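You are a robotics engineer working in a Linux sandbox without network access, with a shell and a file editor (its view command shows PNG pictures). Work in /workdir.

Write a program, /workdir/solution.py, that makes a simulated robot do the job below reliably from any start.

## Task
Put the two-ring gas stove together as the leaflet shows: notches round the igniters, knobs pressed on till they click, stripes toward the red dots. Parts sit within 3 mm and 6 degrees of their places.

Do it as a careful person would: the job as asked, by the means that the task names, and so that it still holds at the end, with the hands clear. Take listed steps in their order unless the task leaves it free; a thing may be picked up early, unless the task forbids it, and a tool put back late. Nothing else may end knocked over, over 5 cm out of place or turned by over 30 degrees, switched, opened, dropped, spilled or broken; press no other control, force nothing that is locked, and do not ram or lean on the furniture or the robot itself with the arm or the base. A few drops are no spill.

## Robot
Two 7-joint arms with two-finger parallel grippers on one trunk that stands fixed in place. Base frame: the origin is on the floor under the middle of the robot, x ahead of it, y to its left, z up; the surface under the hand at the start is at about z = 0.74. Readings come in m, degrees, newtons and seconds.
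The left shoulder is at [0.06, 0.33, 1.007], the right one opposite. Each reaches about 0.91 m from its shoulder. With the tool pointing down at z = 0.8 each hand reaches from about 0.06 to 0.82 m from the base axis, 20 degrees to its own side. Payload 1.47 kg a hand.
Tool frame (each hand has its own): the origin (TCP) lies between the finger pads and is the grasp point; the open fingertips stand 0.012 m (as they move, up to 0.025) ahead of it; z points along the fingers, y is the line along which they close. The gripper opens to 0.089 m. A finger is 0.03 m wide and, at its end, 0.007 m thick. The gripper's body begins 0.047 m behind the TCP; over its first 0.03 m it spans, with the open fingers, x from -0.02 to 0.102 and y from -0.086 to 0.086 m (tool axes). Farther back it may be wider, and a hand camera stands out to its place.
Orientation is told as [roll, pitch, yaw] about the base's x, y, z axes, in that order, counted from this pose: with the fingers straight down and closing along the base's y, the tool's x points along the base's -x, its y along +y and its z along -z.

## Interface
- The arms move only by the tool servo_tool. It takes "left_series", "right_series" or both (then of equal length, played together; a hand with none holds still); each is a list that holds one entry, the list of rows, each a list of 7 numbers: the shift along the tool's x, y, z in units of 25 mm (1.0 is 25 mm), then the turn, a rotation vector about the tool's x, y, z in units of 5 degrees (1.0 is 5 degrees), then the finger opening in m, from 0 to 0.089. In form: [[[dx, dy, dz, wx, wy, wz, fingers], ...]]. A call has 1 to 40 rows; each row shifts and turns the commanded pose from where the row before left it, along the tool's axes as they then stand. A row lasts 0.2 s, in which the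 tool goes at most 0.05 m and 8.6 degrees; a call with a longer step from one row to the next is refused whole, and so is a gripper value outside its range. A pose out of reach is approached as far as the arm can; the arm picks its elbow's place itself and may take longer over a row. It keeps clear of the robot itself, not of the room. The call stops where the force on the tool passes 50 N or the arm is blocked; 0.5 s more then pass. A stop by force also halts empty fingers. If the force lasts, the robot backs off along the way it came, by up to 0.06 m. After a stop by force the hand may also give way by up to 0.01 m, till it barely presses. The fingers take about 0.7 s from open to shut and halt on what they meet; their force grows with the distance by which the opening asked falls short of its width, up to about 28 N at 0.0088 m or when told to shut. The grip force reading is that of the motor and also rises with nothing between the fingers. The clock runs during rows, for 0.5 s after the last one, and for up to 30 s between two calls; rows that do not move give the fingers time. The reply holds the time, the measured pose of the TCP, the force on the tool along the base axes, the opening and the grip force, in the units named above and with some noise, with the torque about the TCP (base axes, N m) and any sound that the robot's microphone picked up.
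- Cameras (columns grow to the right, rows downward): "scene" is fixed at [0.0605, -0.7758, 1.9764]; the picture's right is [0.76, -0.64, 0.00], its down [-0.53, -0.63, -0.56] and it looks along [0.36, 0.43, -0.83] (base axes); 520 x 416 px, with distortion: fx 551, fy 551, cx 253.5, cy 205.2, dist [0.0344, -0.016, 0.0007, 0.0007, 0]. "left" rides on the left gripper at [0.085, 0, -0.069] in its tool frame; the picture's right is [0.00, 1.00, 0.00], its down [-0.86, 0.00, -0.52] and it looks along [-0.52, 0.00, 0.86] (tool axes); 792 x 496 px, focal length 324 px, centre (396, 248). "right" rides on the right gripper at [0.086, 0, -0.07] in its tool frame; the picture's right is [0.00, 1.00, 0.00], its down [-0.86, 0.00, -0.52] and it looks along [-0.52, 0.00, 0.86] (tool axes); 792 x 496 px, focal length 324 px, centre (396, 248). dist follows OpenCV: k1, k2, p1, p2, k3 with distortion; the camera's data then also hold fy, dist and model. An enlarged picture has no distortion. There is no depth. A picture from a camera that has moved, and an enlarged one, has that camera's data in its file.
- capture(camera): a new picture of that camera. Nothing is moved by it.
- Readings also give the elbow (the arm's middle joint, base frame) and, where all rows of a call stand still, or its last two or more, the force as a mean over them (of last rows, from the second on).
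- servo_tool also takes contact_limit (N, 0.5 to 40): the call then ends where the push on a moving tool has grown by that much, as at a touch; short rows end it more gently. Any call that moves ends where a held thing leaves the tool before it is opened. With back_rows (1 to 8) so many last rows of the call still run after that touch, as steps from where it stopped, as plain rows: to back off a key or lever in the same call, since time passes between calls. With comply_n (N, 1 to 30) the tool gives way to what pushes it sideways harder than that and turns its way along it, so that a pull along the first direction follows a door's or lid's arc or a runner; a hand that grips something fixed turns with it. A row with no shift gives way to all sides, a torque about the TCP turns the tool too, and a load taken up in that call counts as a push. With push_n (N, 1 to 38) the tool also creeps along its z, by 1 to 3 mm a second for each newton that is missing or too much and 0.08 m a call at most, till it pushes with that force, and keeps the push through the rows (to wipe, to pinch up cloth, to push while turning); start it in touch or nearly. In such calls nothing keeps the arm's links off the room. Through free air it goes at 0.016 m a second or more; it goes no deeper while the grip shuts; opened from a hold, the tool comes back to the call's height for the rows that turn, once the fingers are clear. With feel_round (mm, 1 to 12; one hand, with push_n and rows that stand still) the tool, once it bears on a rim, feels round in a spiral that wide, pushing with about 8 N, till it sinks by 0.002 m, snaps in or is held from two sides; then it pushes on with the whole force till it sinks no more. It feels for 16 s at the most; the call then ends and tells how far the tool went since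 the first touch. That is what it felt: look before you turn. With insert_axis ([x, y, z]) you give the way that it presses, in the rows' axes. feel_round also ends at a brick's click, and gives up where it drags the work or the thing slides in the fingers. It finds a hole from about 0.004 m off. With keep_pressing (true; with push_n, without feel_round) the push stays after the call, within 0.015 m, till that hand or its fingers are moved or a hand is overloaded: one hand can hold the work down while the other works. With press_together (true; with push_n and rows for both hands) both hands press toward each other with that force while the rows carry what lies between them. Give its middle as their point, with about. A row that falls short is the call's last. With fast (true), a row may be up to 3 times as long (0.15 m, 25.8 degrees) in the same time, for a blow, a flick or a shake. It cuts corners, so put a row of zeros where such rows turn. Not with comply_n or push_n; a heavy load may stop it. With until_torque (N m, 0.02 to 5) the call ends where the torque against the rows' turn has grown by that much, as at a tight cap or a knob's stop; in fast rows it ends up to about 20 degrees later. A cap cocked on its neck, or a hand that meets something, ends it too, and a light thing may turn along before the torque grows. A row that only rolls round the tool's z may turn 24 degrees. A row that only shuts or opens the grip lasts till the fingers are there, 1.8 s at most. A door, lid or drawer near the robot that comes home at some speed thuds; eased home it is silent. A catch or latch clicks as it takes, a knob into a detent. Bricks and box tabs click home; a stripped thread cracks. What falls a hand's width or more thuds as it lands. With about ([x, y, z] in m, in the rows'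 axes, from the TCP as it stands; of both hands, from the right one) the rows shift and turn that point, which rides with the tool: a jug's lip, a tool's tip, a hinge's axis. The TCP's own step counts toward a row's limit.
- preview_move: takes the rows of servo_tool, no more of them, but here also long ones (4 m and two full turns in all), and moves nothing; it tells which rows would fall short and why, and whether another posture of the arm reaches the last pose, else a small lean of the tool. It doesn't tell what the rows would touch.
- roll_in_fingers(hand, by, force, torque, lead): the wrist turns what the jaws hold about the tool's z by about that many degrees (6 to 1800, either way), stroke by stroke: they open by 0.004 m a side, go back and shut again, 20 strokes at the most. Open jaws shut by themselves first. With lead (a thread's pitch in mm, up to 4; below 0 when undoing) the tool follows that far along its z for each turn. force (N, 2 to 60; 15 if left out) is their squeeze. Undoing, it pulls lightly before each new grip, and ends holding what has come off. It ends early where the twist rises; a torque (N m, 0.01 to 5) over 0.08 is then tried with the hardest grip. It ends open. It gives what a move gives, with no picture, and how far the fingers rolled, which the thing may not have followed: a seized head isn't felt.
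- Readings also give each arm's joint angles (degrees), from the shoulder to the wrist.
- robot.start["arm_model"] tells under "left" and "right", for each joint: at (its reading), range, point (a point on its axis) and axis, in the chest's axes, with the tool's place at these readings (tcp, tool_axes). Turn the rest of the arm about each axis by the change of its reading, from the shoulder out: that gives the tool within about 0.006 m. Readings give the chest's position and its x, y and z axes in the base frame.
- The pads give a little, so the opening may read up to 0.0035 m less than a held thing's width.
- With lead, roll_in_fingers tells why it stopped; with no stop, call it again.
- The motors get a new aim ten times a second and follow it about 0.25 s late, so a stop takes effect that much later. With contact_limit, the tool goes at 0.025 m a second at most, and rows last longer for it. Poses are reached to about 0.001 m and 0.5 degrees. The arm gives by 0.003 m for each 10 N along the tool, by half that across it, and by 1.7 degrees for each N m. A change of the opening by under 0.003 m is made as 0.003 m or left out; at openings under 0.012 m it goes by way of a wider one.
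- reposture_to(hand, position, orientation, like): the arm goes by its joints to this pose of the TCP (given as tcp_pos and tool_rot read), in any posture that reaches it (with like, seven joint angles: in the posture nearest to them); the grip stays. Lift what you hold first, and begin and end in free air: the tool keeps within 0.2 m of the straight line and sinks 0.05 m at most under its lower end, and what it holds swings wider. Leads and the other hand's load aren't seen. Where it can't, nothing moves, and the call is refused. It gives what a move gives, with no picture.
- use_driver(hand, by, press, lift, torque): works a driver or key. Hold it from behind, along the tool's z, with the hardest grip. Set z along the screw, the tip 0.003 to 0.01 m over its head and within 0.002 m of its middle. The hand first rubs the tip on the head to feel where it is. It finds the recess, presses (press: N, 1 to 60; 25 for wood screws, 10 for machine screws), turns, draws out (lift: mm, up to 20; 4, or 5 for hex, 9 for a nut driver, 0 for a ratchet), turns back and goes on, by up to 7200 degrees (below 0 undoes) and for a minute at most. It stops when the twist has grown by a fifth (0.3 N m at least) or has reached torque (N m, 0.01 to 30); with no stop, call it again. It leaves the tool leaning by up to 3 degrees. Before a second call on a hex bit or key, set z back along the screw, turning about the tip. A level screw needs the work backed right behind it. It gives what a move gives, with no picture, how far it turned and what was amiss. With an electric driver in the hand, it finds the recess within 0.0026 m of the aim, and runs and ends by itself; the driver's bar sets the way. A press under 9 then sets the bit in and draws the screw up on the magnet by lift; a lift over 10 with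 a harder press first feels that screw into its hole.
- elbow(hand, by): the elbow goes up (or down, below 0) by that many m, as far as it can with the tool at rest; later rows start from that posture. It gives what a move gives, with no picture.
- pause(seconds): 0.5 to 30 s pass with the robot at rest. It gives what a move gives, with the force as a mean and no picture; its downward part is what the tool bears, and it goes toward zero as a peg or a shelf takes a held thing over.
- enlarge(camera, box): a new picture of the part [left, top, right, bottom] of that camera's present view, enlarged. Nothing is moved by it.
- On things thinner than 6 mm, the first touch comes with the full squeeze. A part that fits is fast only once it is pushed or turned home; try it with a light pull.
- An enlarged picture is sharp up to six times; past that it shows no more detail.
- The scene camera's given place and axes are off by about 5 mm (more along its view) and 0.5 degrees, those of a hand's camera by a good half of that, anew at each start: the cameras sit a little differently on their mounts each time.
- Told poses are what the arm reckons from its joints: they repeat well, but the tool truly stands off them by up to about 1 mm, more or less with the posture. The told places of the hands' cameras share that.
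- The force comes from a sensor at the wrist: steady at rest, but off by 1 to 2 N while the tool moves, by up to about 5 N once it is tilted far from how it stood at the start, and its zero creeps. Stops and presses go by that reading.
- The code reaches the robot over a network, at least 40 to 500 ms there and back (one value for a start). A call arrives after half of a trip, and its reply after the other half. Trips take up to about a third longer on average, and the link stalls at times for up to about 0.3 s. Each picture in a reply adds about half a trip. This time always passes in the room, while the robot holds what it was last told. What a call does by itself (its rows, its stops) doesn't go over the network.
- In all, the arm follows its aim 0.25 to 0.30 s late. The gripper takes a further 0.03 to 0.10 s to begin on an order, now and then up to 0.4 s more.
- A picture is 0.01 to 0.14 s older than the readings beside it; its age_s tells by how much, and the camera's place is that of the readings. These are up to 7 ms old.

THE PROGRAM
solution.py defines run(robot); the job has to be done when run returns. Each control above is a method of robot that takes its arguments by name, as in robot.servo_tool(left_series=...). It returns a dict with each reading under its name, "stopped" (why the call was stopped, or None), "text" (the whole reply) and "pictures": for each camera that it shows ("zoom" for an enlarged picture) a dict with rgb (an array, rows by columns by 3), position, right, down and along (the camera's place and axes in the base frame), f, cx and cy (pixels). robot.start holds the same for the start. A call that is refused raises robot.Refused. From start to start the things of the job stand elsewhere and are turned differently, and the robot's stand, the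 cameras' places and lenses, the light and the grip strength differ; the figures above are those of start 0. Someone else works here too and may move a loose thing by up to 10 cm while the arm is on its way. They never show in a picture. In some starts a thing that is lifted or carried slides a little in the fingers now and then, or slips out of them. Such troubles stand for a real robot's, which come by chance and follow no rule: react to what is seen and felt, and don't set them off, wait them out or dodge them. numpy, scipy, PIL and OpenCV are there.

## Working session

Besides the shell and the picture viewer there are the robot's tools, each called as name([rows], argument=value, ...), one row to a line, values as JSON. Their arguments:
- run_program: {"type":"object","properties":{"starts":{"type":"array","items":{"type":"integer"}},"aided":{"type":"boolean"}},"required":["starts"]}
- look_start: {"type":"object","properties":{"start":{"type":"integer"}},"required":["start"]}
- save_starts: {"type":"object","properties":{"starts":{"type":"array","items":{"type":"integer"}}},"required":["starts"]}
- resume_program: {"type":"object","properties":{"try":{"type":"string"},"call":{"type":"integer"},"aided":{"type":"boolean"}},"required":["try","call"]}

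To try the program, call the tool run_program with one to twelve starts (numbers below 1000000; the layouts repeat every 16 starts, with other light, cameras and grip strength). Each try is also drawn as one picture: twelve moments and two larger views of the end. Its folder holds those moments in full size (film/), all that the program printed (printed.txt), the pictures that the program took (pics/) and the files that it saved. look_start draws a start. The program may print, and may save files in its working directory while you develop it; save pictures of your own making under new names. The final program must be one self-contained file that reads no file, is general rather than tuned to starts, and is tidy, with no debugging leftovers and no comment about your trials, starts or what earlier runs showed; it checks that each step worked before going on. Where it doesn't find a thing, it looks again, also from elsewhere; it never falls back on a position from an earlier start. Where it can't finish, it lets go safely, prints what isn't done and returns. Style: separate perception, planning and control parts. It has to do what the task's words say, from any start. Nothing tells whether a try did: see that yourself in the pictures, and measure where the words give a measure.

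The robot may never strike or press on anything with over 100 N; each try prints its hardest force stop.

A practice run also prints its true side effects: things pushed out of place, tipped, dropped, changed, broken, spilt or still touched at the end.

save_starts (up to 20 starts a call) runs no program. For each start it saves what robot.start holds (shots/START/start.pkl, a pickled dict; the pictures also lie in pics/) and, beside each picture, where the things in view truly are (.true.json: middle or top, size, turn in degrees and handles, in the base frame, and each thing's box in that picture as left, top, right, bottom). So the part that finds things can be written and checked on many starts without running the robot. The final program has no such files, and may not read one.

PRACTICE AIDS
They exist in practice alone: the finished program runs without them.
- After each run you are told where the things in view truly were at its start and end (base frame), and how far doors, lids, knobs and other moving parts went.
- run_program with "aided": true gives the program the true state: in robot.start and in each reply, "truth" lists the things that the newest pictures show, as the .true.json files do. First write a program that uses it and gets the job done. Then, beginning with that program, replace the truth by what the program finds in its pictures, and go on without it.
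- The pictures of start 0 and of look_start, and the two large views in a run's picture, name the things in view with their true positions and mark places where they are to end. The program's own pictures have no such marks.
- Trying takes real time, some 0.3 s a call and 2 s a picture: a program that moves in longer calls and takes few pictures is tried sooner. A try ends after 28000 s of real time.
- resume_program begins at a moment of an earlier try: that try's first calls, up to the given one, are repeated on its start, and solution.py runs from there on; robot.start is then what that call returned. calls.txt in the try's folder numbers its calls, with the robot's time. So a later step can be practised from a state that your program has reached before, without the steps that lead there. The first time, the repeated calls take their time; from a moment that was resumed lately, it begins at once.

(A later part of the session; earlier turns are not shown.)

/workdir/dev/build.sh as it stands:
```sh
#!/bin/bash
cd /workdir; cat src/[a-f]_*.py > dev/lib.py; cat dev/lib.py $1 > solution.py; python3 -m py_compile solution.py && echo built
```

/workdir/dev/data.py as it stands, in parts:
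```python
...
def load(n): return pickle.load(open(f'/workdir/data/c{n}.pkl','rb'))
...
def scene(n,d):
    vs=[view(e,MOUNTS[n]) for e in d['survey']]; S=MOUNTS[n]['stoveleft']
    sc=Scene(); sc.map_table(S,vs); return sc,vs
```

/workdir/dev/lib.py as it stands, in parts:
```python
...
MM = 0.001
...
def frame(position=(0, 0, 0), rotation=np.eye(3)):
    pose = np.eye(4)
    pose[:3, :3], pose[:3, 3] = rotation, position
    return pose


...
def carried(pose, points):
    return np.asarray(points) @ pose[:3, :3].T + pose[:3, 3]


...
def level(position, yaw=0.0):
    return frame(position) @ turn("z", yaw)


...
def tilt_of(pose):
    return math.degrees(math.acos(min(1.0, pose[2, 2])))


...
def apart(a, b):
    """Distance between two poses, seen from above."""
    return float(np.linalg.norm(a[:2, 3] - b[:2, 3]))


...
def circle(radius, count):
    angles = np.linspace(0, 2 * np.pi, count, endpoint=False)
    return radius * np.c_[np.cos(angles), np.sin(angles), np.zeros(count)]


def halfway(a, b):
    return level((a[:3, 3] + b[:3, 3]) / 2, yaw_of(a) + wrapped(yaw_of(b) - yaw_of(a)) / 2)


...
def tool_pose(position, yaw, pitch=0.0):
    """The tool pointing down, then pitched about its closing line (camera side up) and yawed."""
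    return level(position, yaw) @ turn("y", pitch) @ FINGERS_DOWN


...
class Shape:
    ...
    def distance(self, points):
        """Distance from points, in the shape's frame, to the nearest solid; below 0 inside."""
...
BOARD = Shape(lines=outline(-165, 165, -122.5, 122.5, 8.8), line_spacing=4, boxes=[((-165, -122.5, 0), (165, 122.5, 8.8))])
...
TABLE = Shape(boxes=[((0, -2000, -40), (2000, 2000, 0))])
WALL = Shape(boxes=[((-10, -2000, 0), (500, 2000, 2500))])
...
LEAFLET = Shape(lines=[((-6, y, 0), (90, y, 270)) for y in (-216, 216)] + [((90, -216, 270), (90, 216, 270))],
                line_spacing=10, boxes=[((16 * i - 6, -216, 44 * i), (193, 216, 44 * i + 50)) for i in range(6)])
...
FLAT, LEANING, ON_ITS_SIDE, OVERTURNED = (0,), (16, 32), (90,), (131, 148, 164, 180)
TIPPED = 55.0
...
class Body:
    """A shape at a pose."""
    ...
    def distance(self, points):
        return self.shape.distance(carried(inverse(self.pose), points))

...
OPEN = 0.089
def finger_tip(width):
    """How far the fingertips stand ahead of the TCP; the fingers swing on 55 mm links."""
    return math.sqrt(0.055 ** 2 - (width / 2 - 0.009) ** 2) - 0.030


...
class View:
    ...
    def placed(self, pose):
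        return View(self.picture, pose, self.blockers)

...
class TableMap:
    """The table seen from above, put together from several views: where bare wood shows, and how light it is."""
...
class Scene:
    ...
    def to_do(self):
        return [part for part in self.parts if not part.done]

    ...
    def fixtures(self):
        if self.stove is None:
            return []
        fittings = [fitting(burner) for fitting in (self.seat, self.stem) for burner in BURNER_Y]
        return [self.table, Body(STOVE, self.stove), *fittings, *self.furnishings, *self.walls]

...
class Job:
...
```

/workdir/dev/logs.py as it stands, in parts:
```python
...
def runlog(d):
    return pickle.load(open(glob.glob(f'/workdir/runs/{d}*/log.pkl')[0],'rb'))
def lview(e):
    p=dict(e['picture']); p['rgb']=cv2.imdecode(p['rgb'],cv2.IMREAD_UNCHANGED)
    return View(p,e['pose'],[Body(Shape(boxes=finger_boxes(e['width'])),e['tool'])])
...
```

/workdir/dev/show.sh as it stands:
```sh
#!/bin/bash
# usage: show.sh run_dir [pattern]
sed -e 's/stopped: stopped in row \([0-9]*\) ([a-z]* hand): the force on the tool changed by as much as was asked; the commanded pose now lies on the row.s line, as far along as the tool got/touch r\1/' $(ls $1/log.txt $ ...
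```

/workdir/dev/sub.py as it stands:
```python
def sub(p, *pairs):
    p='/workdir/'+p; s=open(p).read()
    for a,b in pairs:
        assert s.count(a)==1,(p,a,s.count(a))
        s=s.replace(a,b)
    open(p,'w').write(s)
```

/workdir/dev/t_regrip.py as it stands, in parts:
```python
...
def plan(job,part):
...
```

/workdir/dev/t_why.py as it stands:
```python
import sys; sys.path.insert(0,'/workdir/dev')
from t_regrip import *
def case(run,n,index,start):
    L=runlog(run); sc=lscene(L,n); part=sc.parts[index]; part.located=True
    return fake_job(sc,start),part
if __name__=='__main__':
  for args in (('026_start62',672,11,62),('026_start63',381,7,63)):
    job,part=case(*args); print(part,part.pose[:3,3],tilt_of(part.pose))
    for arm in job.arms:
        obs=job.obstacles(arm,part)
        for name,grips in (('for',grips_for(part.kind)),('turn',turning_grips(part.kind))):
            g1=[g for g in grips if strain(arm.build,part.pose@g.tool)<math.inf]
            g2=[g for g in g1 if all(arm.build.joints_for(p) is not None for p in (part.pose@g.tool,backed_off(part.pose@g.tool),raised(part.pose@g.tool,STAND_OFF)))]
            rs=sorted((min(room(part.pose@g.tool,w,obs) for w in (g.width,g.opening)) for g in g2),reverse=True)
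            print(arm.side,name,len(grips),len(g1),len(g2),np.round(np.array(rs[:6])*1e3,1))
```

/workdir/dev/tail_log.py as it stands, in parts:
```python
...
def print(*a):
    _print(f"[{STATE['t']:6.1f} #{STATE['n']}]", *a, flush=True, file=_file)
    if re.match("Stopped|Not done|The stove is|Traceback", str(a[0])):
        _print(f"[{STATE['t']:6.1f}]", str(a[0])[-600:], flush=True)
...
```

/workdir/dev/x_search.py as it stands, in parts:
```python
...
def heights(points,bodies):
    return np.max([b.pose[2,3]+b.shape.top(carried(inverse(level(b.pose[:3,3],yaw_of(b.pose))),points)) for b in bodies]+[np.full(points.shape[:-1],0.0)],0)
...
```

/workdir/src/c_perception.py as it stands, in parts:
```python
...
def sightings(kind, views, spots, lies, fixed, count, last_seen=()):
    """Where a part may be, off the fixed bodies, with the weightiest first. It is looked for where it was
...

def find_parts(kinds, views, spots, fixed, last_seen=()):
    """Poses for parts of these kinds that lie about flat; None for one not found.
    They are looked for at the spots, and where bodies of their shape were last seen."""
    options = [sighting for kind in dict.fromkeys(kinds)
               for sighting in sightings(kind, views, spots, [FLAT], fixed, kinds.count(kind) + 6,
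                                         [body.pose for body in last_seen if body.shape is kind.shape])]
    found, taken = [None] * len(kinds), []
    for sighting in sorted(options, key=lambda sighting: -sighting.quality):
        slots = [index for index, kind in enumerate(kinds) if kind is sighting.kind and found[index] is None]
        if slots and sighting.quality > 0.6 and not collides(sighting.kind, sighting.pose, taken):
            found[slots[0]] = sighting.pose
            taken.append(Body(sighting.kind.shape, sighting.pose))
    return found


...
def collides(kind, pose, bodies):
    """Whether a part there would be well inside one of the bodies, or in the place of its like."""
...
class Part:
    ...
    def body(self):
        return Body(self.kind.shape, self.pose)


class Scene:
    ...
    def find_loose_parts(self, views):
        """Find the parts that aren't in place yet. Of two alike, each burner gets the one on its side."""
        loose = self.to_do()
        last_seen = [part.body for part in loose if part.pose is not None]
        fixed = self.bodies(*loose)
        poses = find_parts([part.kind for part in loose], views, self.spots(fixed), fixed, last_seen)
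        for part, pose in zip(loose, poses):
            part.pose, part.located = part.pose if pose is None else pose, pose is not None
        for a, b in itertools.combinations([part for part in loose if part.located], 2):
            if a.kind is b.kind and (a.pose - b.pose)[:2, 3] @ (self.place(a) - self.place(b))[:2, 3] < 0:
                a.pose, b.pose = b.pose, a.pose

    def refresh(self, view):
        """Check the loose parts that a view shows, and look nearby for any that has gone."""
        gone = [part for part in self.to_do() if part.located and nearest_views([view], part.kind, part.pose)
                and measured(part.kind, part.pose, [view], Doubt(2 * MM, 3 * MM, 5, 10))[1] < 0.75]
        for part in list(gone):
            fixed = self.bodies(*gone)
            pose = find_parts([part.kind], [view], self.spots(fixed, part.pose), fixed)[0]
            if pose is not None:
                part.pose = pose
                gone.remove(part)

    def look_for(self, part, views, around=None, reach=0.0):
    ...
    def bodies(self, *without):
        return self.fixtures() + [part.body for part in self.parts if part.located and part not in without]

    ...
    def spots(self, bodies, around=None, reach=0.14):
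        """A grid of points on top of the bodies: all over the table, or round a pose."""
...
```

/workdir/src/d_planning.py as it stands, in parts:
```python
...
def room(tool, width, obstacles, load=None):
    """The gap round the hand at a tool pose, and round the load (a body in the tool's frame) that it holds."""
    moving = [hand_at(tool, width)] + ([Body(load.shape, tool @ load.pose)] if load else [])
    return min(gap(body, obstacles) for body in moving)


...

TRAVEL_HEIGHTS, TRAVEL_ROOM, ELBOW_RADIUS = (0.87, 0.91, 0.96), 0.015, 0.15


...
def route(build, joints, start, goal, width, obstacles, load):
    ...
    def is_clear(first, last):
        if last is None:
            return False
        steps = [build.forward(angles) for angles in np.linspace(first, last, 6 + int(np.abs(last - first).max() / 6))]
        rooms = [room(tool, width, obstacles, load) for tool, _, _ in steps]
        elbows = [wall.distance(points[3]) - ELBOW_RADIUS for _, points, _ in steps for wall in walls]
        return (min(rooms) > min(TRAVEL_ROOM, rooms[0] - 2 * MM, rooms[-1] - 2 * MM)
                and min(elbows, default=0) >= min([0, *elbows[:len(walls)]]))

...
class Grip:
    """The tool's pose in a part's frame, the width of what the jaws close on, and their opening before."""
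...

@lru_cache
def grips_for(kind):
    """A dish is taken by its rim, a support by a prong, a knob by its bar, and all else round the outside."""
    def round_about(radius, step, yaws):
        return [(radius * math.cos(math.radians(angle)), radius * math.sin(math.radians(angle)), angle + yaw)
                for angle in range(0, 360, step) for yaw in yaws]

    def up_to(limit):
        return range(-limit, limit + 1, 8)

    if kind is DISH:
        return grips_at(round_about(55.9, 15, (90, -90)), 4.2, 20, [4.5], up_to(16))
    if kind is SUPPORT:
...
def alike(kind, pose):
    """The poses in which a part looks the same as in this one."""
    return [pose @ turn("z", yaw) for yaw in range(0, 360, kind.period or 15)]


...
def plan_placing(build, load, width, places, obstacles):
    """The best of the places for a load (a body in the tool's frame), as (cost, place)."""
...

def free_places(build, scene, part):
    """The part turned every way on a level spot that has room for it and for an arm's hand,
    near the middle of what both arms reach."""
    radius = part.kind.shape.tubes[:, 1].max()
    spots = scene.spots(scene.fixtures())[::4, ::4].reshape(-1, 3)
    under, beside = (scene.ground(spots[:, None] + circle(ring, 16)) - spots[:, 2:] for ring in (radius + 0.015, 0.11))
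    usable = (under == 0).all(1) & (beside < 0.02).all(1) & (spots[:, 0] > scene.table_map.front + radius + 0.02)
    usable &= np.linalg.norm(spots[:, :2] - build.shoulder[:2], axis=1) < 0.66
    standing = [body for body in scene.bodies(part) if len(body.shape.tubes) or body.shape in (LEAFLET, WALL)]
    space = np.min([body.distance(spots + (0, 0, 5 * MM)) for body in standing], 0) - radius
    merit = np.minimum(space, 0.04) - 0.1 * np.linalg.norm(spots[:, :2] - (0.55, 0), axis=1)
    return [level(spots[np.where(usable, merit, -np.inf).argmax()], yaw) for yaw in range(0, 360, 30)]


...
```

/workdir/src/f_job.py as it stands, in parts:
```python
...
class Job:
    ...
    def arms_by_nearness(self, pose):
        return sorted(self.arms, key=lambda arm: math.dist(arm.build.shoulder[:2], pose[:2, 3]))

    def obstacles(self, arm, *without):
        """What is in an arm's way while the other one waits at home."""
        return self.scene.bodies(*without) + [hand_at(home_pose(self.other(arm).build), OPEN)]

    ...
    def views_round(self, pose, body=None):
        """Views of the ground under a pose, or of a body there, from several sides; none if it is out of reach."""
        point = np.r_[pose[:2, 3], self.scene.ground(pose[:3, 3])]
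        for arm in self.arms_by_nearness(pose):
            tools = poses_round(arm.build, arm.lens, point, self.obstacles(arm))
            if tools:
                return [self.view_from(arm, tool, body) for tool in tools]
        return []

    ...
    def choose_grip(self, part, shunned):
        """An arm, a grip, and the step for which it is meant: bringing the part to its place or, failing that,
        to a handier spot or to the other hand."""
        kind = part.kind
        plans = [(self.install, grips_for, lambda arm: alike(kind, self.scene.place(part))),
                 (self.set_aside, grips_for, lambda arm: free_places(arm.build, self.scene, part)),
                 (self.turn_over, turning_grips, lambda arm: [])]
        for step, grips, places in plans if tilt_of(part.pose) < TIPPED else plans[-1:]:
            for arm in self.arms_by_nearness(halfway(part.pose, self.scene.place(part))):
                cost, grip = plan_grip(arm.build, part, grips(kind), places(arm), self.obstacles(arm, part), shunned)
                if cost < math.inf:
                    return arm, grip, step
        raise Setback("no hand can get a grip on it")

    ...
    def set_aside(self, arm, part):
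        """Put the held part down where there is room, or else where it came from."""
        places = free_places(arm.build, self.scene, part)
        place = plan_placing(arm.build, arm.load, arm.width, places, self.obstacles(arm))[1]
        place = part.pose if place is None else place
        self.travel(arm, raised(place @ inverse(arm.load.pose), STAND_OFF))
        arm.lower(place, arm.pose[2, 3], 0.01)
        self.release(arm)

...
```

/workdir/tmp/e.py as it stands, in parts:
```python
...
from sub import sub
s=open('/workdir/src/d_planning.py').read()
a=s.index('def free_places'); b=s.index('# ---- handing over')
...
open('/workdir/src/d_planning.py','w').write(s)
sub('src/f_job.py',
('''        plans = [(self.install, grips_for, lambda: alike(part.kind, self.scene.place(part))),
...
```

```bash
cd /workdir && grep -n "find_parts" dev/*.py | grep -v "^dev/lib" ; python3 - <<'EOF'
import sys; sys.path.insert(0,'dev')
from sub import sub
sub('src/d_planning.py',
('''TRAVEL_HEIGHTS, TRAVEL_ROOM, ELBOW_RADIUS = (0.87, 0.91, 0.96), 0.015, 0.15
''','''TRAVEL_HEIGHTS, TRAVEL_ROOM, TRAVEL_SAG, ELBOW_RADIUS = (0.87, 0.91, 0.96), 0.015, 0.04, 0.15
'''),
('''        rooms = [room(tool, width, obstacles, load) for tool, _, _ in steps]
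        elbows = [wall.distance(points[3]) - ELBOW_RADIUS for _, points, _ in steps for wall in walls]
        return (min(rooms) > min(TRAVEL_ROOM, rooms[0] - 2 * MM, rooms[-1] - 2 * MM)
''','''        rooms, heights = zip(*((room(tool, width, obstacles, load), tool[2, 3]) for tool, _, _ in steps))
        elbows = [wall.distance(points[3]) - ELBOW_RADIUS for _, points, _ in steps for wall in walls]
        return (min(rooms) > min(TRAVEL_ROOM, rooms[0] - 2 * MM, rooms[-1] - 2 * MM)
                and min(heights) > min(heights[0], heights[-1]) - TRAVEL_SAG
'''),
('''@lru_cache
def turning_grips(kind):
    """Grips round the outside, from the side or from below, which leave a part's top free for the other hand."""
    _, radius, low, high = kind.shape.tubes[0, :4]
    grips = []
    for yaw, pitch, depth in itertools.product(range(0, 360, 10), range(60, 301, 8), (-1, 1.6, 5)):
        touch = (0, 0, (low + high) / 2 - 8 * MM * abs(math.sin(math.radians(pitch))))
        tool = tool_pose(touch, yaw, pitch) @ frame((0, 0, depth * MM - finger_tip(2 * radius)))
        grips += [Grip(tool, 2 * radius, 2 * radius + spare * MM, cost + abs(pitch - 180) / 60 + (5 - depth) / 2)
                  for spare, cost in ((14, 0), (7, 2))]
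    return grips
''','''def grips_across(kind, pitch, spare, along=0.0, off_middle=0.0, cost=0.0):
    """Grips across a part's round wall at that pitch to its axis, shifted along the axis or off the middle
    of the fingers; all in mm. There are none for a part that is wider than the jaws."""
    _, radius, low, high = kind.shape.tubes[0, :4]
    width, opening, touch = 2 * radius, 2 * radius + spare * MM, (0, 0, (low + high) / 2 + along * MM)
    return [Grip(tool_pose(touch, yaw, pitch) @ frame((off_middle * MM, 0, depth * MM - finger_tip(width))),
                 width, opening, cost + (5 - depth) / 2)
            for yaw in range(0, 360, 10) for depth in (-1, 1.6, 5) if opening < OPEN]


@lru_cache
def turning_grips(kind):
    """Grips from the side or from below, which leave a part's top free for the other hand."""
    return [grip for pitch in range(60, 301, 8) for spare, cost in ((14, 0), (7, 2))
            for grip in grips_across(kind, pitch, spare, along=-8 * abs(math.sin(math.radians(pitch))),
                                     cost=cost + abs(pitch - 180) / 60)]


@lru_cache
def freeing_grips(kind):
    """Grips from all sides and with the corners of the fingers, to get a part out of a tight spot."""
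    return [grip for pitch in range(0, 360, 10) for off_middle in (-11, 0, 11)
            for grip in grips_across(kind, pitch, 7, off_middle=off_middle, cost=abs(off_middle) / 11)]
'''),
('''def free_places(build, scene, part):
    """The part turned every way on a level spot that has room for it and for an arm's hand,
    near the middle of what both arms reach."""
''','''def free_places(build, scene, part, lie=np.eye(4)):
    """The part, tilted like that pose and turned every way, on a level spot that has room for it and for
    an arm's hand, near the middle of what both arms reach."""
'''),
('''    return [level(spots[np.where(usable, merit, -np.inf).argmax()], yaw) for yaw in range(0, 360, 30)]
''','''    lie = frame((0, 0, max(0, -(part.kind.shape.points @ lie[2, :3]).min())), lie[:3, :3])
    return [level(spots[np.where(usable, merit, -np.inf).argmax()], yaw) @ lie for yaw in range(0, 360, 30)]
'''))
sub('src/f_job.py',
('''        """Views of the ground under a pose, or of a body there, from several sides; none if it is out of reach."""
        point = np.r_[pose[:2, 3], self.scene.ground(pose[:3, 3])]
''','''        """Views of the ground round a pose, or of a body there, from several sides; none if it is out of reach."""
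        ground = np.r_[pose[:2, 3], self.scene.ground(pose[:3, 3] + circle(0.015, 8)).max()]
        point = carried(pose, body.shape.middle) if body else ground
'''),
('''        kind = part.kind
        plans = [(self.install, grips_for, lambda arm: alike(kind, self.scene.place(part))),
                 (self.set_aside, grips_for, lambda arm: free_places(arm.build, self.scene, part)),
                 (self.turn_over, turning_grips, lambda arm: [])]
        for step, grips, places in plans if tilt_of(part.pose) < TIPPED else plans[-1:]:
            for arm in self.arms_by_nearness(halfway(part.pose, self.scene.place(part))):
''','''        kind, scene = part.kind, self.scene
        if tilt_of(part.pose) < TIPPED:
            plans = [(self.install, grips_for, lambda arm: alike(kind, scene.place(part))),
                     (self.set_aside, grips_for, lambda arm: free_places(arm.build, scene, part))]
        else:
            plans = [(self.turn_over, turning_grips, lambda arm: [])]
        plans.append((self.set_aside, freeing_grips, lambda arm: free_places(arm.build, scene, part, part.pose)))
        for step, grips, places in plans:
            for arm in self.arms_by_nearness(halfway(part.pose, scene.place(part))):
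'''),
('''        """Put the held part down where there is room, or else where it came from."""
        places = free_places(arm.build, self.scene, part)
        place = plan_placing(arm.build, arm.load, arm.width, places, self.obstacles(arm))[1]
        place = part.pose if place is None else place
''','''        """Put the held part down where there is room: upright, or else as it lay. Failing that, put it back."""
        plans = (plan_placing(arm.build, arm.load, arm.width, free_places(arm.build, self.scene, part, lie),
                              self.obstacles(arm)) for lie in (np.eye(4), part.pose))
        place = next((place for _, place in plans if place is not None), part.pose)
'''))
sub('src/c_perception.py',
('''def find_parts(kinds, views, spots, fixed, last_seen=()):
    """Poses for parts of these kinds that lie about flat; None for one not found.
    They are looked for at the spots, and where bodies of their shape were last seen."""
    options = [sighting for kind in dict.fromkeys(kinds)
               for sighting in sightings(kind, views, spots, [FLAT], fixed, kinds.count(kind) + 6,
                                         [body.pose for body in last_seen if body.shape is kind.shape])]
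    found, taken = [None] * len(kinds), []
    for sighting in sorted(options, key=lambda sighting: -sighting.quality):
        slots = [index for index, kind in enumerate(kinds) if kind is sighting.kind and found[index] is None]
        if slots and sighting.quality > 0.6 and not collides(sighting.kind, sighting.pose, taken):
            found[slots[0]] = sighting.pose
            taken.append(Body(sighting.kind.shape, sighting.pose))
    return found
''','''def find_parts(parts, views, spots, fixed):
    """The poses of those of the parts that are found lying about flat, at the spots or where they last were."""
    options, found = [], {}
    for kind in dict.fromkeys(part.kind for part in parts):
        poses = [part.pose for part in parts if part.kind is kind]
        options += sightings(kind, views, spots, [FLAT], fixed, len(poses) + 6, [p for p in poses if p is not None])
    for sighting in sorted(options, key=lambda sighting: -sighting.quality):
        wanted = [part for part in parts if part.kind is sighting.kind and part not in found]
        taken = [Body(part.kind.shape, pose) for part, pose in found.items()]
        if wanted and sighting.quality > 0.6 and not collides(sighting.kind, sighting.pose, taken):
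            nearest = min(wanted, key=lambda part: 1 if part.pose is None else apart(part.pose, sighting.pose))
            found[nearest] = sighting.pose
    return found
'''),
('''        last_seen = [part.body for part in loose if part.pose is not None]
        fixed = self.bodies(*loose)
        poses = find_parts([part.kind for part in loose], views, self.spots(fixed), fixed, last_seen)
        for part, pose in zip(loose, poses):
            part.pose, part.located = part.pose if pose is None else pose, pose is not None
        for a, b in itertools.combinations([part for part in loose if part.located], 2):
''','''        fixed = self.bodies(*loose)
        found = find_parts(loose, views, self.spots(fixed), fixed)
        for part in loose:
            part.pose, part.located = found.get(part, part.pose), part in found
        for a, b in itertools.combinations([part for part in loose if part.located], 2):
'''),
('''            pose = find_parts([part.kind], [view], self.spots(fixed, part.pose), fixed)[0]
            if pose is not None:
                part.pose = pose
                gone.remove(part)
''','''            found = find_parts([part], [view], self.spots(fixed, part.pose), fixed)
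            if found:
                part.pose = found[part]
                gone.remove(part)
'''))
EOF
dev/build.sh; cat dev/t_find.py; sed -n 1,60p dev/t_search.py
```

```text
dev/t_find.py:11:    found=find_parts(kinds,vs,sc.spots(sc.fixtures()),sc.fixtures()); t=time.time()-t
built
import sys; sys.path.insert(0,'/workdir/dev')
from data import *
import lib
DEBUG=[]; m0=lib.measured
def m(kind,pose,*a,**k):
    r=m0(kind,pose,*a,**k); DEBUG.append((kind,r[0],r[1],pose)); return r
lib.measured=m
for n in map(int,sys.argv[1:]):
    d=load(n); sc,vs=scene(n,d); t=time.time(); DEBUG.clear()
    kinds=[p.kind for p in sc.parts]
    found=find_parts(kinds,vs,sc.spots(sc.fixtures()),sc.fixtures()); t=time.time()-t
    T=parts_of([t for e in d['survey'] for t in e['truth']])
    line=f'{n} {t:.0f}s '; lo=[]; 
    for k,p in zip(kinds,found):
        if p is None:
            line+=f'\n   MISSING {k.name}'
            for x in DEBUG:
                if x[0] is k: line+=f'\n      {x[3][:3,3]*1e3} {x[1][:3,3]*1e3} {x[2]:.2f}'
            line+=str([(t['centre'],t['tilt']) for t in T if KINDS[t['name']] is k])
            continue
        tr=min([t for t in T if KINDS[t['name']] is k],key=lambda t:np.linalg.norm(p[:3,3]-t['centre']))
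        e=errs(k,p,tr); s=[x[2] for x in DEBUG if x[1] is p][0]; lo.append(s)
        if np.abs(e[:3]).max()>3 or abs(e[3])>7 or abs(e[4])>8: line+=f"\n   {k.name} err {e} tilt {tr['tilt']} score {s:.2f}"
    false=[(round(x[2],2),x[0].name) for x in DEBUG if not any(p is not None and apart(x[1],p)<0.015 for p in found)]
    print(line,'\n  ',np.array(lo),'false',sorted(false)[::-1][:3],len(DEBUG),flush=True)
import sys; sys.path.insert(0,'/workdir/dev')
from dropsheet import *
import lib
def cases():
    for r in ('52','53','54','55','56'):
        L=getlog('020_start'+r)
        for x in L['drops']:
            if 'photos' in x and x['photos'][1]>x['photos'][0]: yield r,x['n']
def setup(r,n):
    L=getlog('020_start'+r); x,w,z=photos('020_start'+r,n); sc=lscene(L,n)
    for p,(pose,done) in zip(sc.parts,x['parts']): p.pose,p.done,p.located=pose,done,pose is not None
    return sc,sc.parts[x['part']],x,[lview(e) for e in w],[lview(e) for e in z]
def one(c):
    cv2.setNumThreads(1)
    sc,part,x,w,z=setup(*c); t=time.time(); T=x['truth']
    def dist(s): return np.linalg.norm(carried(s.pose,part.kind.shape.middle)-T['centre'])
    S=sc.look_for(part,w,x['fell_from'],0.18); t1=time.time()
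    k=[i for i,s in enumerate(S) if dist(s)<0.009]
    line=f"{c[0]}:{c[1]:<4} {part.kind.name:18} tilt {T['tilt']:3} away {math.dist(x['fell_from'][:2,3],T['centre'][:2])*1e3:3.0f} | rank {k[0] if k else -1:2} "
    line+=(f"w {S[k[0]].weight:.2f} t {tilt_of(S[k[0]].pose):3.0f}" if k else " "*12)+f" wrong {[(round(s.weight,2),round(s.quality,1),int(tilt_of(s.pose))) for i,s in enumerate(S) if i not in k][:2]} {t1-t:.0f}s"
    Z=sc.look_for(part,z,S[k[0]].pose if k else level(T['centre']),0.09)
    Z=[s for s in Z if s.quality>0.75 and apart(s.pose,level(T['centre']))<0.03]
    if Z: line+=f" | zoom q {Z[0].quality:.2f} w {Z[0].weight:.2f} t {tilt_of(Z[0].pose):3.0f} d {dist(Z[0])*1e3:.1f} {time.time()-t1:.0f}s"+(" <<<<" if abs(tilt_of(Z[0].pose)-T['tilt'])>6 and 'ring' not in part.kind.name or Z[0].quality<0.75 or dist(Z[0])>0.003 else "")
    else: line+=" | zoom none <<<<"
    return line
if __name__=='__main__':
    from multiprocessing import Pool
    cs=list(cases())
    if sys.argv[1:]: cs=[c for c in cs if f'{c[0]}:{c[1]}' in sys.argv[1:] or any(a in setup(*c)[1].kind.name for a in sys.argv[1:])]
    with Pool(2) as p:
        for l in sorted(p.map(one,cs,1),key=lambda l:l[8:27].split()[-1]): print(l)
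```

```bash
cd /workdir && export OMP_NUM_THREADS=1 OPENBLAS_NUM_THREADS=1 && python3 - <<'EOF'
import sys; sys.path.insert(0,'dev')
from sub import sub
sub('dev/t_find.py',("found=find_parts(kinds,vs,sc.spots(sc.fixtures()),sc.fixtures()); t=time.time()-t","for p in sc.parts: p.pose=None\n    found=find_parts(sc.parts,vs,sc.spots(sc.fixtures()),sc.fixtures()); t=time.time()-t; found=[found.get(p) for p in sc.parts]"))
EOF
cat > dev/t_why3.py <<'EOF'
import sys; sys.path.insert(0,'/workdir/dev')
from t_why import *
for args in (('026_start62',672,11,62),('026_start63',381,7,63)):
    job,part=case(*args); print(part,plan(job,part)); print(part.pose.round(3), [a.pose[:3,3] for a in job.arms])
EOF
python3 dev/t_why3.py; (python3 dev/t_find.py 16 17 18 19 20 21 22 23 > tmp/f1.txt & python3 dev/t_find.py 24 25 26 27 28 29 30 31 > tmp/f2.txt; wait); cat tmp/f1.txt tmp/f2.txt | cut -c1-220
```

```text
knob of the small burner set_aside l g1.0 room 2.0 tool tilt 5 z 0.78 legs 8 62+1s
[[ 0.6   0.17 -0.78  0.49]
 [ 0.76  0.18  0.62  0.02]
 [ 0.25 -0.97 -0.03  0.81]
 [ 0.    0.    0.    1.  ]] [array([0.33, 0.36, 1.06]), array([ 0.33, -0.36,  1.06])]
small burner lid set_aside r g1.0 room 0.7 tool tilt 42 z 0.77 legs 8 18+1s
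[[ 0.5   0.82  0.27  0.43]
 [-0.87  0.48  0.15 -0.  ]
 [-0.01 -0.31  0.95  0.75]
 [ 0.    0.    0.    1.  ]] [array([0.33, 0.36, 1.06]), array([ 0.33, -0.36,  1.06])]
16 28s  
   [1.01 0.97 1.06 0.99 0.99 1.   0.95 0.98 1.   0.95 1.08 1.06] false [(0.61, 'large burner head'), (0.45, 'large burner lid'), (0.42, 'large burner head')] 54
17 29s  
   [0.94 0.93 1.01 0.99 1.02 0.96 1.   0.93 1.01 1.   1.04 1.01] false [(0.51, 'large burner head'), (0.37, 'small burner head'), (0.36, 'knob')] 57
18 27s  
   [0.98 0.97 1.06 1.   1.   0.96 1.01 0.98 1.   0.99 1.07 1.07] false [(0.48, 'large burner head'), (0.45, 'large burner lid'), (0.39, 'large burner lid')] 57
19 26s  
   [0.98 0.83 0.93 0.83 1.04 0.8  0.92 0.85 1.03 0.99 1.13 0.95] false [(0.53, 'large burner head'), (0.4, 'large burner lid'), (0.39, 'small burner head')] 56
20 29s  
   [1.01 0.85 0.93 1.   0.96 1.   0.97 0.96 1.01 0.97 1.07 0.96] false [(0.56, 'large burner head'), (0.38, 'small burner head'), (0.37, 'large burner lid')] 58
21 26s  
   [1.02 0.9  1.02 1.01 0.97 0.98 0.99 0.91 0.97 0.95 1.07 0.91] false [(0.6, 'large burner lid'), (0.55, 'large burner head'), (0.42, 'small flame ring')] 57
22 23s  
   [0.96 0.92 1.02 0.92 0.89 0.85 0.86 0.95 1.05 0.97 1.04 0.89] false [(0.63, 'large burner lid'), (0.49, 'large burner head'), (0.42, 'large burner lid')] 56
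23 26s  
   [0.96 0.88 0.94 0.97 0.87 1.01 0.89 1.02 0.97 0.93 0.96 0.82] false [(0.56, 'large burner head'), (0.41, 'small burner lid'), (0.41, 'small burner head')] 57
24 28s 
   large flame ring err [ 1.27 -0.14 -3.55  0.09  0.  ] tilt 0 score 1.00
   pan support err [ 3.02  0.7  -5.02 -0.09  0.49] tilt 5 score 1.00 
   [1.03 0.94 0.96 1.02 1.   0.88 0.84 0.97 1.   0.94 1.04 1.04] false [(0.64, 'large burner lid'), (0.52, 'large burner head'), (0.44, 'small burner head')] 59
25 29s 
   small burner lid err [-1.03 -0.12 -2.97 10.68  0.  ] tilt 0 score 0.91
   knob err [   0.82   -1.12    2.78   10.83 -174.07] tilt 0 score 1.01 
   [0.95 0.9  0.96 0.93 1.   0.92 0.99 0.91 1.01 0.97 1.01 1.01] false [(0.62, 'large burner lid'), (0.59, 'large burner head'), (0.45, 'large burner lid')] 59
26 30s  
   [1.01 0.85 0.88 0.96 0.94 1.05 0.89 0.97 0.98 0.9  0.95 0.89] false [(0.59, 'large burner lid'), (0.54, 'small burner head'), (0.47, 'large burner head')] 60
27 28s  
   [0.97 0.97 0.97 0.98 1.05 1.02 0.99 0.97 0.98 0.96 1.01 0.98] false [(0.55, 'large burner head'), (0.4, 'small burner head'), (0.37, 'large burner lid')] 59
28 28s 
   knob err [  2.6    1.37  -5.94 -16.18  24.04] tilt 25 score 0.64 
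   [0.99 0.89 0.99 1.01 0.98 0.94 0.96 0.99 1.   0.97 1.02 0.64] false [(0.58, 'large burner head'), (0.47, 'large flame ring'), (0.37, 'small burner lid')] 58
29 28s  
   [0.96 0.93 1.07 0.94 1.02 0.91 0.87 0.86 1.   0.95 1.05 0.91] false [(0.5, 'large burner lid'), (0.41, 'large burner lid'), (0.41, 'knob')] 61
30 27s  
   [0.99 0.92 0.98 1.03 0.99 0.96 0.98 0.96 1.01 0.99 0.97 0.94] false [(0.57, 'large burner lid'), (0.55, 'large burner head'), (0.47, 'large burner lid')] 57
31 25s  
   [0.98 0.86 0.94 0.95 0.96 0.81 0.94 0.94 0.99 0.96 0.96 0.88] false [(0.64, 'large burner lid'), (0.47, 'large burner head'), (0.4, 'large burner lid')] 54
```

```bash
cd /workdir && cat > dev/mkresume.py <<'EOF'
"""usage: mkresume.py RUN N  -> /tmp/resume.py, a tail that restores the job's state as it was before logged call N"""
import sys,base64; sys.path.insert(0,'/workdir/dev')
from logs import *
run,n=sys.argv[1],int(sys.argv[2]); L=runlog(run); start=int(run.split('start')[1])
s=[x for x in L['scenes'] if x['n']<=n][-1]
r=pickle.load(open(f'/workdir/shots/{start%16}/start.pkl','rb'))
lens={}
for side in ('left','right'):
    e=[e for e in L['views'] if e['side']==side]
    p=dict(e[0]['picture']); p.pop('rgb'); lens[side]=(p,e[-1]['mount'])
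blob=base64.b64encode(pickle.dumps(dict(scene=s,model=r['arm_model'],lens=lens))).decode()
open('/tmp/resume.py','w').write(f'''
import base64
_S = pickle.loads(base64.b64decode("{blob}"))
_init0 = Job.__init__
def _init(self, robot):
    robot.start["arm_model"] = _S["model"]
    robot.start["pictures"] = {{side: dict(p, rgb=np.zeros((496, 792, 3), np.uint8)) for side, (p, m) in _S["lens"].items()}}
    _init0(self, robot)
    for arm in self.arms:
        arm.lens = arm.lens.placed(_S["lens"][arm.side][1]); arm.opening = arm.width
    s, sc = _S["scene"], self.scene
    class TM: pass
    sc.stove, sc.table_map = s["stove"], TM()
    sc.table_map.height, sc.table_map.front, sc.table_map.sides = s["height"], s["front"], s["sides"]
    sc.table = Body(TABLE, level((s["front"], 0, s["height"]))); sc.walls = [Body(WALL, p) for p in s["walls"]]
    sc.furnishings = [Body(BOARD if b else LEAFLET, p) for b, p in s["furnishings"]]
    for p, (pose, done) in zip(sc.parts, s["parts"]):
        p.pose, p.done, p.located = pose, done, pose is not None
    sc.to_do()[0].located = False
    self.surveys = 1
Job.__init__ = _init
Job.get_ready = lambda self: None
''')
print('scene at',s['n'],[i for i,(p,d) in enumerate(s['parts']) if not d])
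EOF
python3 dev/mkresume.py 026_start63 379 && dev/build.sh "dev/tail_log.py /tmp/resume.py"; sed -n 376,381p runs/026_start63/calls.txt
```

```text
scene at 379 [7, 8, 9, 10, 11]
built
376 628.3 s reposture_to
377 629.6 s reposture_to
378 630.7 s pause
379 630.8 s enlarge
380 647.3 s reposture_to
381 648.4 s pause
```

resume_program(try="026_start63", call=379, aided=true)

```text
start 63: the program ran to its end; ended at 1059 s after 187 calls; force stops 0; side effects: stove cover r on the floor; picture: runs/027_start63/film.png
truly, at the start (base frame, m): two-ring gas stove middle [0.676, 0.1, 0.778], turned -90.0 degrees; drip dish middle [0.557, 0.493, 0.755], turned -93.0 degrees; large burner head middle [0.61, 0.36, 0.757], turned -128.0 degrees; large flame ring middle [0.692, 0.356, 0.754], turned -93.0 degrees; large burner lid middle [0.686, 0.575, 0.75], turned 61.0 degrees; round pan support middle [0.821, 0.499, 0.77], turned -161.0 degrees; drip dish middle [0.501, -0.332, 0.755], turned 43.0 degrees; small burner head middle [0.619, -0.169, 0.757], turned -56.0 degrees; small flame ring middle [0.708, -0.194, 0.754], turned 48.0 degrees; small burner lid middle [0.801, -0.185, 0.753], turned 173.0 degrees; round pan support middle [0.753, -0.386, 0.77], turned 5.0 degrees; stove knob middle [0.468, 0.476, 0.753], turned -66.0 degrees; stove knob middle [0.495, -0.152, 0.762], turned -111.0 degrees; grey drying board middle [0.653, -0.248, 0.744], turned -91.0 degrees
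truly, at the end (base frame, m): two-ring gas stove middle [0.676, 0.1, 0.778], turned -90.0 degrees; drip dish middle [0.695, 0.193, 0.802], turned -124.0 degrees; large burner head middle [0.696, 0.193, 0.808], turned -90.0 degrees; large flame ring middle [0.696, 0.193, 0.817], turned -168.0 degrees; large burner lid middle [0.697, 0.193, 0.823], turned 1.0 degrees; round pan support middle [0.821, 0.499, 0.77], turned -161.0 degrees; drip dish middle [0.696, 0.007, 0.802], turned 140.0 degrees; small burner head middle [0.696, 0.007, 0.808], turned -90.0 degrees; small flame ring middle [0.696, 0.008, 0.817], turned 62.0 degrees; round pan support middle [0.753, -0.386, 0.77], turned 5.0 degrees; stove knob middle [0.468, 0.476, 0.753], turned -66.0 degrees; stove knob middle [0.495, -0.152, 0.762], turned -111.0 degrees
[1051.7] Stopped: the small burner lid couldn't be put in place.
[1058.7] Not done: small burner lid, pan support of the large burner, pan support of the small burner, knob of the large burner, knob of the small burner.
```

```bash
cd /workdir; W=260 dev/show.sh runs/027_start63 | head -50
```

```text
[   0.0 #0] == small burner lid (try 1)
[ 648.6 #11]    look_for 3 views (0.18,) ['w0.34 q0.78 (0.7695 -0.1189 0.7464 yaw 72.5 tilt 17.6) err[-0.38  0.4  -0.29 -0.36  0.  ]']
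[ 674.1 #21]    look_for 3 views (0.09,) ['w0.66 q1.05 (0.7693 -0.1191 0.7472 yaw -0.0 tilt 18.2) err[-0.6   0.27  0.44  0.2   0.  ]', 'w0.05 q0.65 (0.7469 -0.1060 0.7907 yaw 37.2 tilt 25.9) err[-21.72  13.42  43.7    7.93   0.  ]']
[ 674.1 #21]    grip: right step set_aside cost 1.0 tilt 42 spin 257 open 0.052
[ 696.1 #25]      remeasure: q 1.03 (0.7694 -0.1191 0.7471 yaw 0.0 tilt 18.2) moved [ 0.08  0.07 -0.05] [-0.03 -0.   -0.  ] err[-0.52  0.33  0.37  0.23  0.  ]
[ 696.1 #25]      remeasure: q 1.04 (0.7696 -0.1188 0.7465 yaw 0.0 tilt 18.0) moved [ 0.18  0.45 -0.47] [ 0.19 -0.01 -0.  ] err[-0.34  0.6  -0.21  0.04  0.  ]
[ 702.8 #28]    grasp: right width 0.0444
[ 706.8 #31] Trouble with the small burner lid: the robot refused: it found no way there; nothing moved.
[ 706.8 #31] == small burner lid (try 2)
[ 715.1 #33] The part couldn't be set aside: the right hand didn't get where it was sent (out of reach).
[ 721.5 #34]    ~ right servo_tool {'contact_limit': 4.5} | row 29 (right hand): touch |  F [-0.4, -0.5, -0.9]
[ 722.7 #35]    ~ right servo_tool {} | None | heard: thud, thud, thud F [0.0, -0.5, -1.3]
[ 742.4 #47]    look_for 3 views (0.18,) []
[ 780.4 #74] stove (0.5977 0.1001 0.7960 yaw -0.0 tilt 0.0) table front 0.442 [-0.47  0.73] walls [np.float64(0.726)]
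[ 780.4 #74] furnishings ['(0.6520 -0.2490 0.7395 yaw -1.0 tilt 0.0)', '(0.6490 0.4380 0.7395 yaw -3.0 tilt 0.0)', '(0.9250 0.0600 0.7395 yaw -10.5 tilt 0.0)']
[ 780.4 #74]     small burner lid (0.4324 -0.0048 0.7411 yaw -59.8 tilt 17.9)
[ 780.4 #74]     pan support of the large burner (0.8190 0.4979 0.7460 yaw 63.9 tilt 6.1)
[ 780.4 #74]     pan support of the small burner (0.7524 -0.3827 0.7488 yaw 50.1 tilt 6.7)
[ 780.4 #74]     knob of the large burner (0.4687 0.4759 0.7407 yaw 23.5 tilt 2.0)
[ 780.4 #74]     knob of the small burner (0.4943 -0.1521 0.7488 yaw -19.3 tilt 1.3)
[ 780.4 #74]    look_for 8 views () ['w0.06 q0.64 (0.7749 0.4591 0.7585 yaw 36.7 tilt 52.1) err[-255.29  466.32  757.24 -127.89    0.  ]', 'w0.03 q0.58 (0.7376 0.0276 0.8264 yaw 153.5 tilt 88.9) err[-299.4    34.58  822.44  -91.11    0.  ]']
[ 822.1 #84]    look_for 3 views (0.09,) []
[ 840.9 #94]    look_for 3 views (0.09,) []
[ 840.9 #94] Trouble with the small burner lid: it isn't to be seen.
[ 840.9 #94] == small burner lid (try 3)
[ 862.2 #104]    look_for 3 views (0.18,) []
[ 898.7 #130] stove (0.5977 0.1001 0.7960 yaw -0.0 tilt 0.0) table front 0.442 [-0.47  0.72] walls [np.float64(0.723)]
[ 898.7 #130] furnishings ['(0.6520 -0.2490 0.7395 yaw -1.0 tilt 0.0)', '(0.6490 0.4380 0.7395 yaw -2.5 tilt 0.0)', '(0.9250 0.0600 0.7395 yaw -10.5 tilt 0.0)']
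[ 898.7 #130]     small burner lid (0.4324 -0.0048 0.7411 yaw -59.8 tilt 17.9)
[ 898.7 #130]     pan support of the large burner (0.8188 0.4979 0.7458 yaw 63.6 tilt 5.6)
[ 898.7 #130]     pan support of the small burner (0.7525 -0.3829 0.7481 yaw 49.8 tilt 6.4)
[ 898.7 #130]     knob of the large burner (0.4686 0.4763 0.7400 yaw 24.3 tilt 1.7)
[ 898.7 #130]     knob of the small burner (0.4948 -0.1527 0.7490 yaw -19.2 tilt 1.1)
[ 898.7 #130]    look_for 8 views () ['w0.06 q0.57 (0.7304 0.1850 0.8194 yaw -23.5 tilt 88.5) err[-298.51  188.17  815.5   -91.46    0.  ]']
[ 944.5 #140]    look_for 3 views (0.09,) []
[ 944.5 #140] Trouble with the small burner lid: it isn't to be seen.
[ 944.5 #140] == small burner lid (try 4)
[ 965.9 #150]    look_for 3 views (0.18,) []
[1005.6 #176] stove (0.5977 0.1001 0.7960 yaw -0.0 tilt 0.0) table front 0.445 [-0.47  0.73] walls [np.float64(0.726)]
[1005.6 #176] furnishings ['(0.6520 -0.2490 0.7395 yaw -1.0 tilt 0.0)', '(0.6490 0.4350 0.7395 yaw -3.0 tilt 0.0)', '(0.9250 0.0600 0.7395 yaw -10.5 tilt 0.0)']
[1005.6 #176]     small burner lid (0.4324 -0.0048 0.7411 yaw -59.8 tilt 17.9)
[1005.6 #176]     pan support of the large burner (0.8189 0.4975 0.7467 yaw 63.7 tilt 5.9)
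[1005.6 #176]     pan support of the small burner (0.7534 -0.3834 0.7467 yaw 49.7 tilt 6.3)
[1005.6 #176]     knob of the large burner (0.4690 0.4760 0.7401 yaw 22.8 tilt 1.8)
[1005.6 #176]     knob of the small burner (0.4945 -0.1521 0.7485 yaw -18.7 tilt 2.0)
[1005.6 #176]    look_for 8 views () ['w0.17 q0.69 (0.6936 0.0177 0.8303 yaw -120.8 tilt 130.3) err[-340.78   19.56  823.4   -49.65    0.  ]']
[1051.7 #186]    look_for 3 views (0.09,) []
[1051.7 #186] Trouble with the small burner lid: it isn't to be seen.
[1051.7 #186] Stopped: the small burner lid couldn't be put in place.
[1058.7 #187] Not done: small burner lid, pan support of the large burner, pan support of the small burner, knob of the large burner, knob of the small burner.
```

```bash
cd /workdir && grep -h "table front" runs/02[5-6]*/log.txt runs/02[01]*/log.txt | awk '{print $3,$4,$5,$6,$13,$14,$15,$16,$17,$18,$19,$20}' | sort | uniq | head -50; grep "table front" runs/026_start63/log.txt | cut -c1-150; sed -n 405,420p runs/027_start63/calls.txt
```

```text
#110] stove (0.5477 0.1005 front 0.394 [-0.47 0.73] walls [np.float64(0.726)]  
#110] stove (0.5947 -0.0475 front 0.445 [-0.61 0.58] walls [np.float64(0.579)]  
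#125] stove (0.5981 0.0996 front 0.445 [-0.47 0.73] walls [np.float64(0.726)]  
#151] stove (0.5947 -0.0475 front 0.442 [-0.61 0.58] walls [np.float64(0.579)]  
#166] stove (0.5981 0.0996 front 0.442 [-0.47 0.72] walls [np.float64(0.723)]  
#214] stove (0.5981 0.0996 front 0.445 [-0.47 0.73] walls [np.float64(0.726)]  
#240] stove (0.5981 0.0996 front 0.442 [-0.47 0.73] walls [np.float64(0.726)]  
#241] stove (0.5888 0.1013 front 0.445 [-0.47 0.73] walls [np.float64(0.726)]  
#266] stove (0.5981 0.0996 front 0.445 [-0.47 0.72] walls [np.float64(0.723)]  
#292] stove (0.5981 0.0996 front 0.442 [-0.47 0.73] walls [np.float64(0.726)]  
#318] stove (0.5981 0.0996 front 0.445 [-0.47 0.73] walls [np.float64(0.726)]  
#327] stove (0.5477 0.1005 front 0.394 [-0.46 0.72] walls [np.float64(0.723)]  
#352] stove (0.5947 -0.0475 front 0.445 [-0.61 0.58] walls [np.float64(0.579)]  
#369] stove (0.5981 0.0996 front 0.442 [-0.47 0.72] walls [np.float64(0.723)]  
#375] stove (0.4947 0.0481 front 0.298 [-0.57 0.63] walls [np.float64(0.627)]  
#405] stove (0.4947 0.0481 front 0.298 [-0.57 0.63] walls [np.float64(0.627)]  
#446] stove (0.5977 0.1001 front 0.445 [-0.47 0.73] walls [np.float64(0.726)]  
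#452] stove (0.5888 0.1013 front 0.442 [-0.47 0.73] walls [np.float64(0.726)]  
#454] stove (0.5947 -0.0475 front 0.442 [-0.61 0.58] walls [np.float64(0.579)]  
#522] stove (0.4947 0.0481 front 0.298 [-0.57 0.63] walls [np.float64(0.627)]  
#64] stove (0.4474 0.0500 front 0.298 [-0.52 0.68] walls [np.float64(0.678)]  
#64] stove (0.4480 0.0004 front 0.295 [-0.57 0.63] walls [np.float64(0.627)]  
#64] stove (0.4947 0.0481 front 0.298 [-0.57 0.63] walls [np.float64(0.627)]  
#64] stove (0.4979 0.0505 front 0.346 [-0.52 0.68] walls [np.float64(0.678)]  
#64] stove (0.4986 -0.0501 front 0.346 [-0.61 0.58] walls [np.float64(0.579)]  
#64] stove (0.5475 -0.0499 front 0.394 [-0.61 0.58] walls [np.float64(0.579)]  
#64] stove (0.5477 0.0506 front 0.394 [-0.52 0.68] walls [np.float64(0.678)]  
#64] stove (0.5477 0.1005 front 0.178 [-0.47 0.73] walls [np.float64(0.726)]  
#64] stove (0.5480 -0.0495 front 0.394 [-0.61 0.58] walls [np.float64(0.579)]  
#64] stove (0.5481 0.0000 front 0.394 [-0.57 0.63] walls [np.float64(0.627)]  
#64] stove (0.5888 0.1013 front 0.175 [-0.47 0.73] walls [np.float64(0.726)]  
#64] stove (0.5947 -0.0475 front 0.442 [-0.62 0.58] walls [np.float64(0.579)]  
#64] stove (0.5977 0.1001 front 0.154 [-0.47 0.73] walls [np.float64(0.726)]  
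#64] stove (0.5981 0.0996 front 0.442 [-0.47 0.73] walls [np.float64(0.726)]  
#659] stove (0.4947 0.0481 front 0.298 [-0.57 0.63] walls [np.float64(0.627)]  
stove (0.4947 0.0481 0.7967 0.298 [-0.56 0.63] walls [np.float64(0.627)]   
stove (0.4979 0.0505 0.7963 0.346 [-0.52 0.68] walls [np.float64(0.675)]   
stove (0.4979 0.0505 0.7963 0.346 [-0.52 0.68] walls [np.float64(0.678)]   
stove (0.5888 0.1013 0.7963 0.442 [-0.47 0.73] walls [np.float64(0.726)]   
stove (0.5888 0.1013 0.7963 0.445 [-0.47 0.73] walls [np.float64(0.726)]   
stove (0.5947 -0.0475 0.7961 0.442 [-0.61 0.58] walls [np.float64(0.579)]   
stove (0.5947 -0.0475 0.7961 0.445 [-0.61 0.58] walls [np.float64(0.579)]   
stove (0.5977 0.1001 0.7960 0.442 [-0.47 0.73] walls [np.float64(0.726)]   
[  78.2 #64] stove (0.5977 0.1001 0.7960 yaw -0.0 tilt 0.0) table front 0.154 [-0.47  0.73] walls [np.float64(0.726)]
[ 780.8 #446] stove (0.5977 0.1001 0.7960 yaw -0.0 tilt 0.0) table front 0.445 [-0.47  0.73] walls [np.float64(0.726)]
[1086.2 #562] stove (0.5977 0.1001 0.7960 yaw -0.0 tilt 0.0) table front 0.442 [-0.47  0.73] walls [np.float64(0.726)]
405 699.5 s servo_tool
406 701.1 s servo_tool
407 702.8 s servo_tool
408 704.8 s servo_tool
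409 706.8 s reposture_to
410 708.2 s servo_tool
411 715.1 s reposture_to
412 721.5 s servo_tool
413 722.7 s servo_tool
414 724.5 s servo_tool
415 728.6 s reposture_to
416 729.9 s reposture_to
417 731.3 s servo_tool
418 732.3 s pause
419 732.4 s capture
420 736.3 s reposture_to
```

```bash
cd /workdir && export OMP_NUM_THREADS=1 OPENBLAS_NUM_THREADS=1 && python3 - <<'EOF'
import sys; sys.path.insert(0,'/workdir/dev')
from logs import *
L=runlog('026_start63'); vs=[lview(e) for e in L['views'][:8]]
tm=TableMap(vs,0.7395)
im=(np.clip(tm.wood,-0.3,1)+0.3)/1.3*255
im=cv2.cvtColor(im[::-1,::-1].astype(np.uint8),cv2.COLOR_GRAY2RGB)
th=[cv2.resize(v.rgb,(300,188),interpolation=cv2.INTER_AREA) for v in vs]
top=np.vstack([np.hstack(th[:4]),np.hstack(th[4:])])
im=np.pad(im,((0,0),(0,1200-im.shape[1]),(0,0)))
cv2.imwrite('v.png',np.vstack([top,im])[...,::-1]); print(tm.front,tm.sides)
EOF
```

```text
0.16900000000000007 [-0.47  0.73]
```

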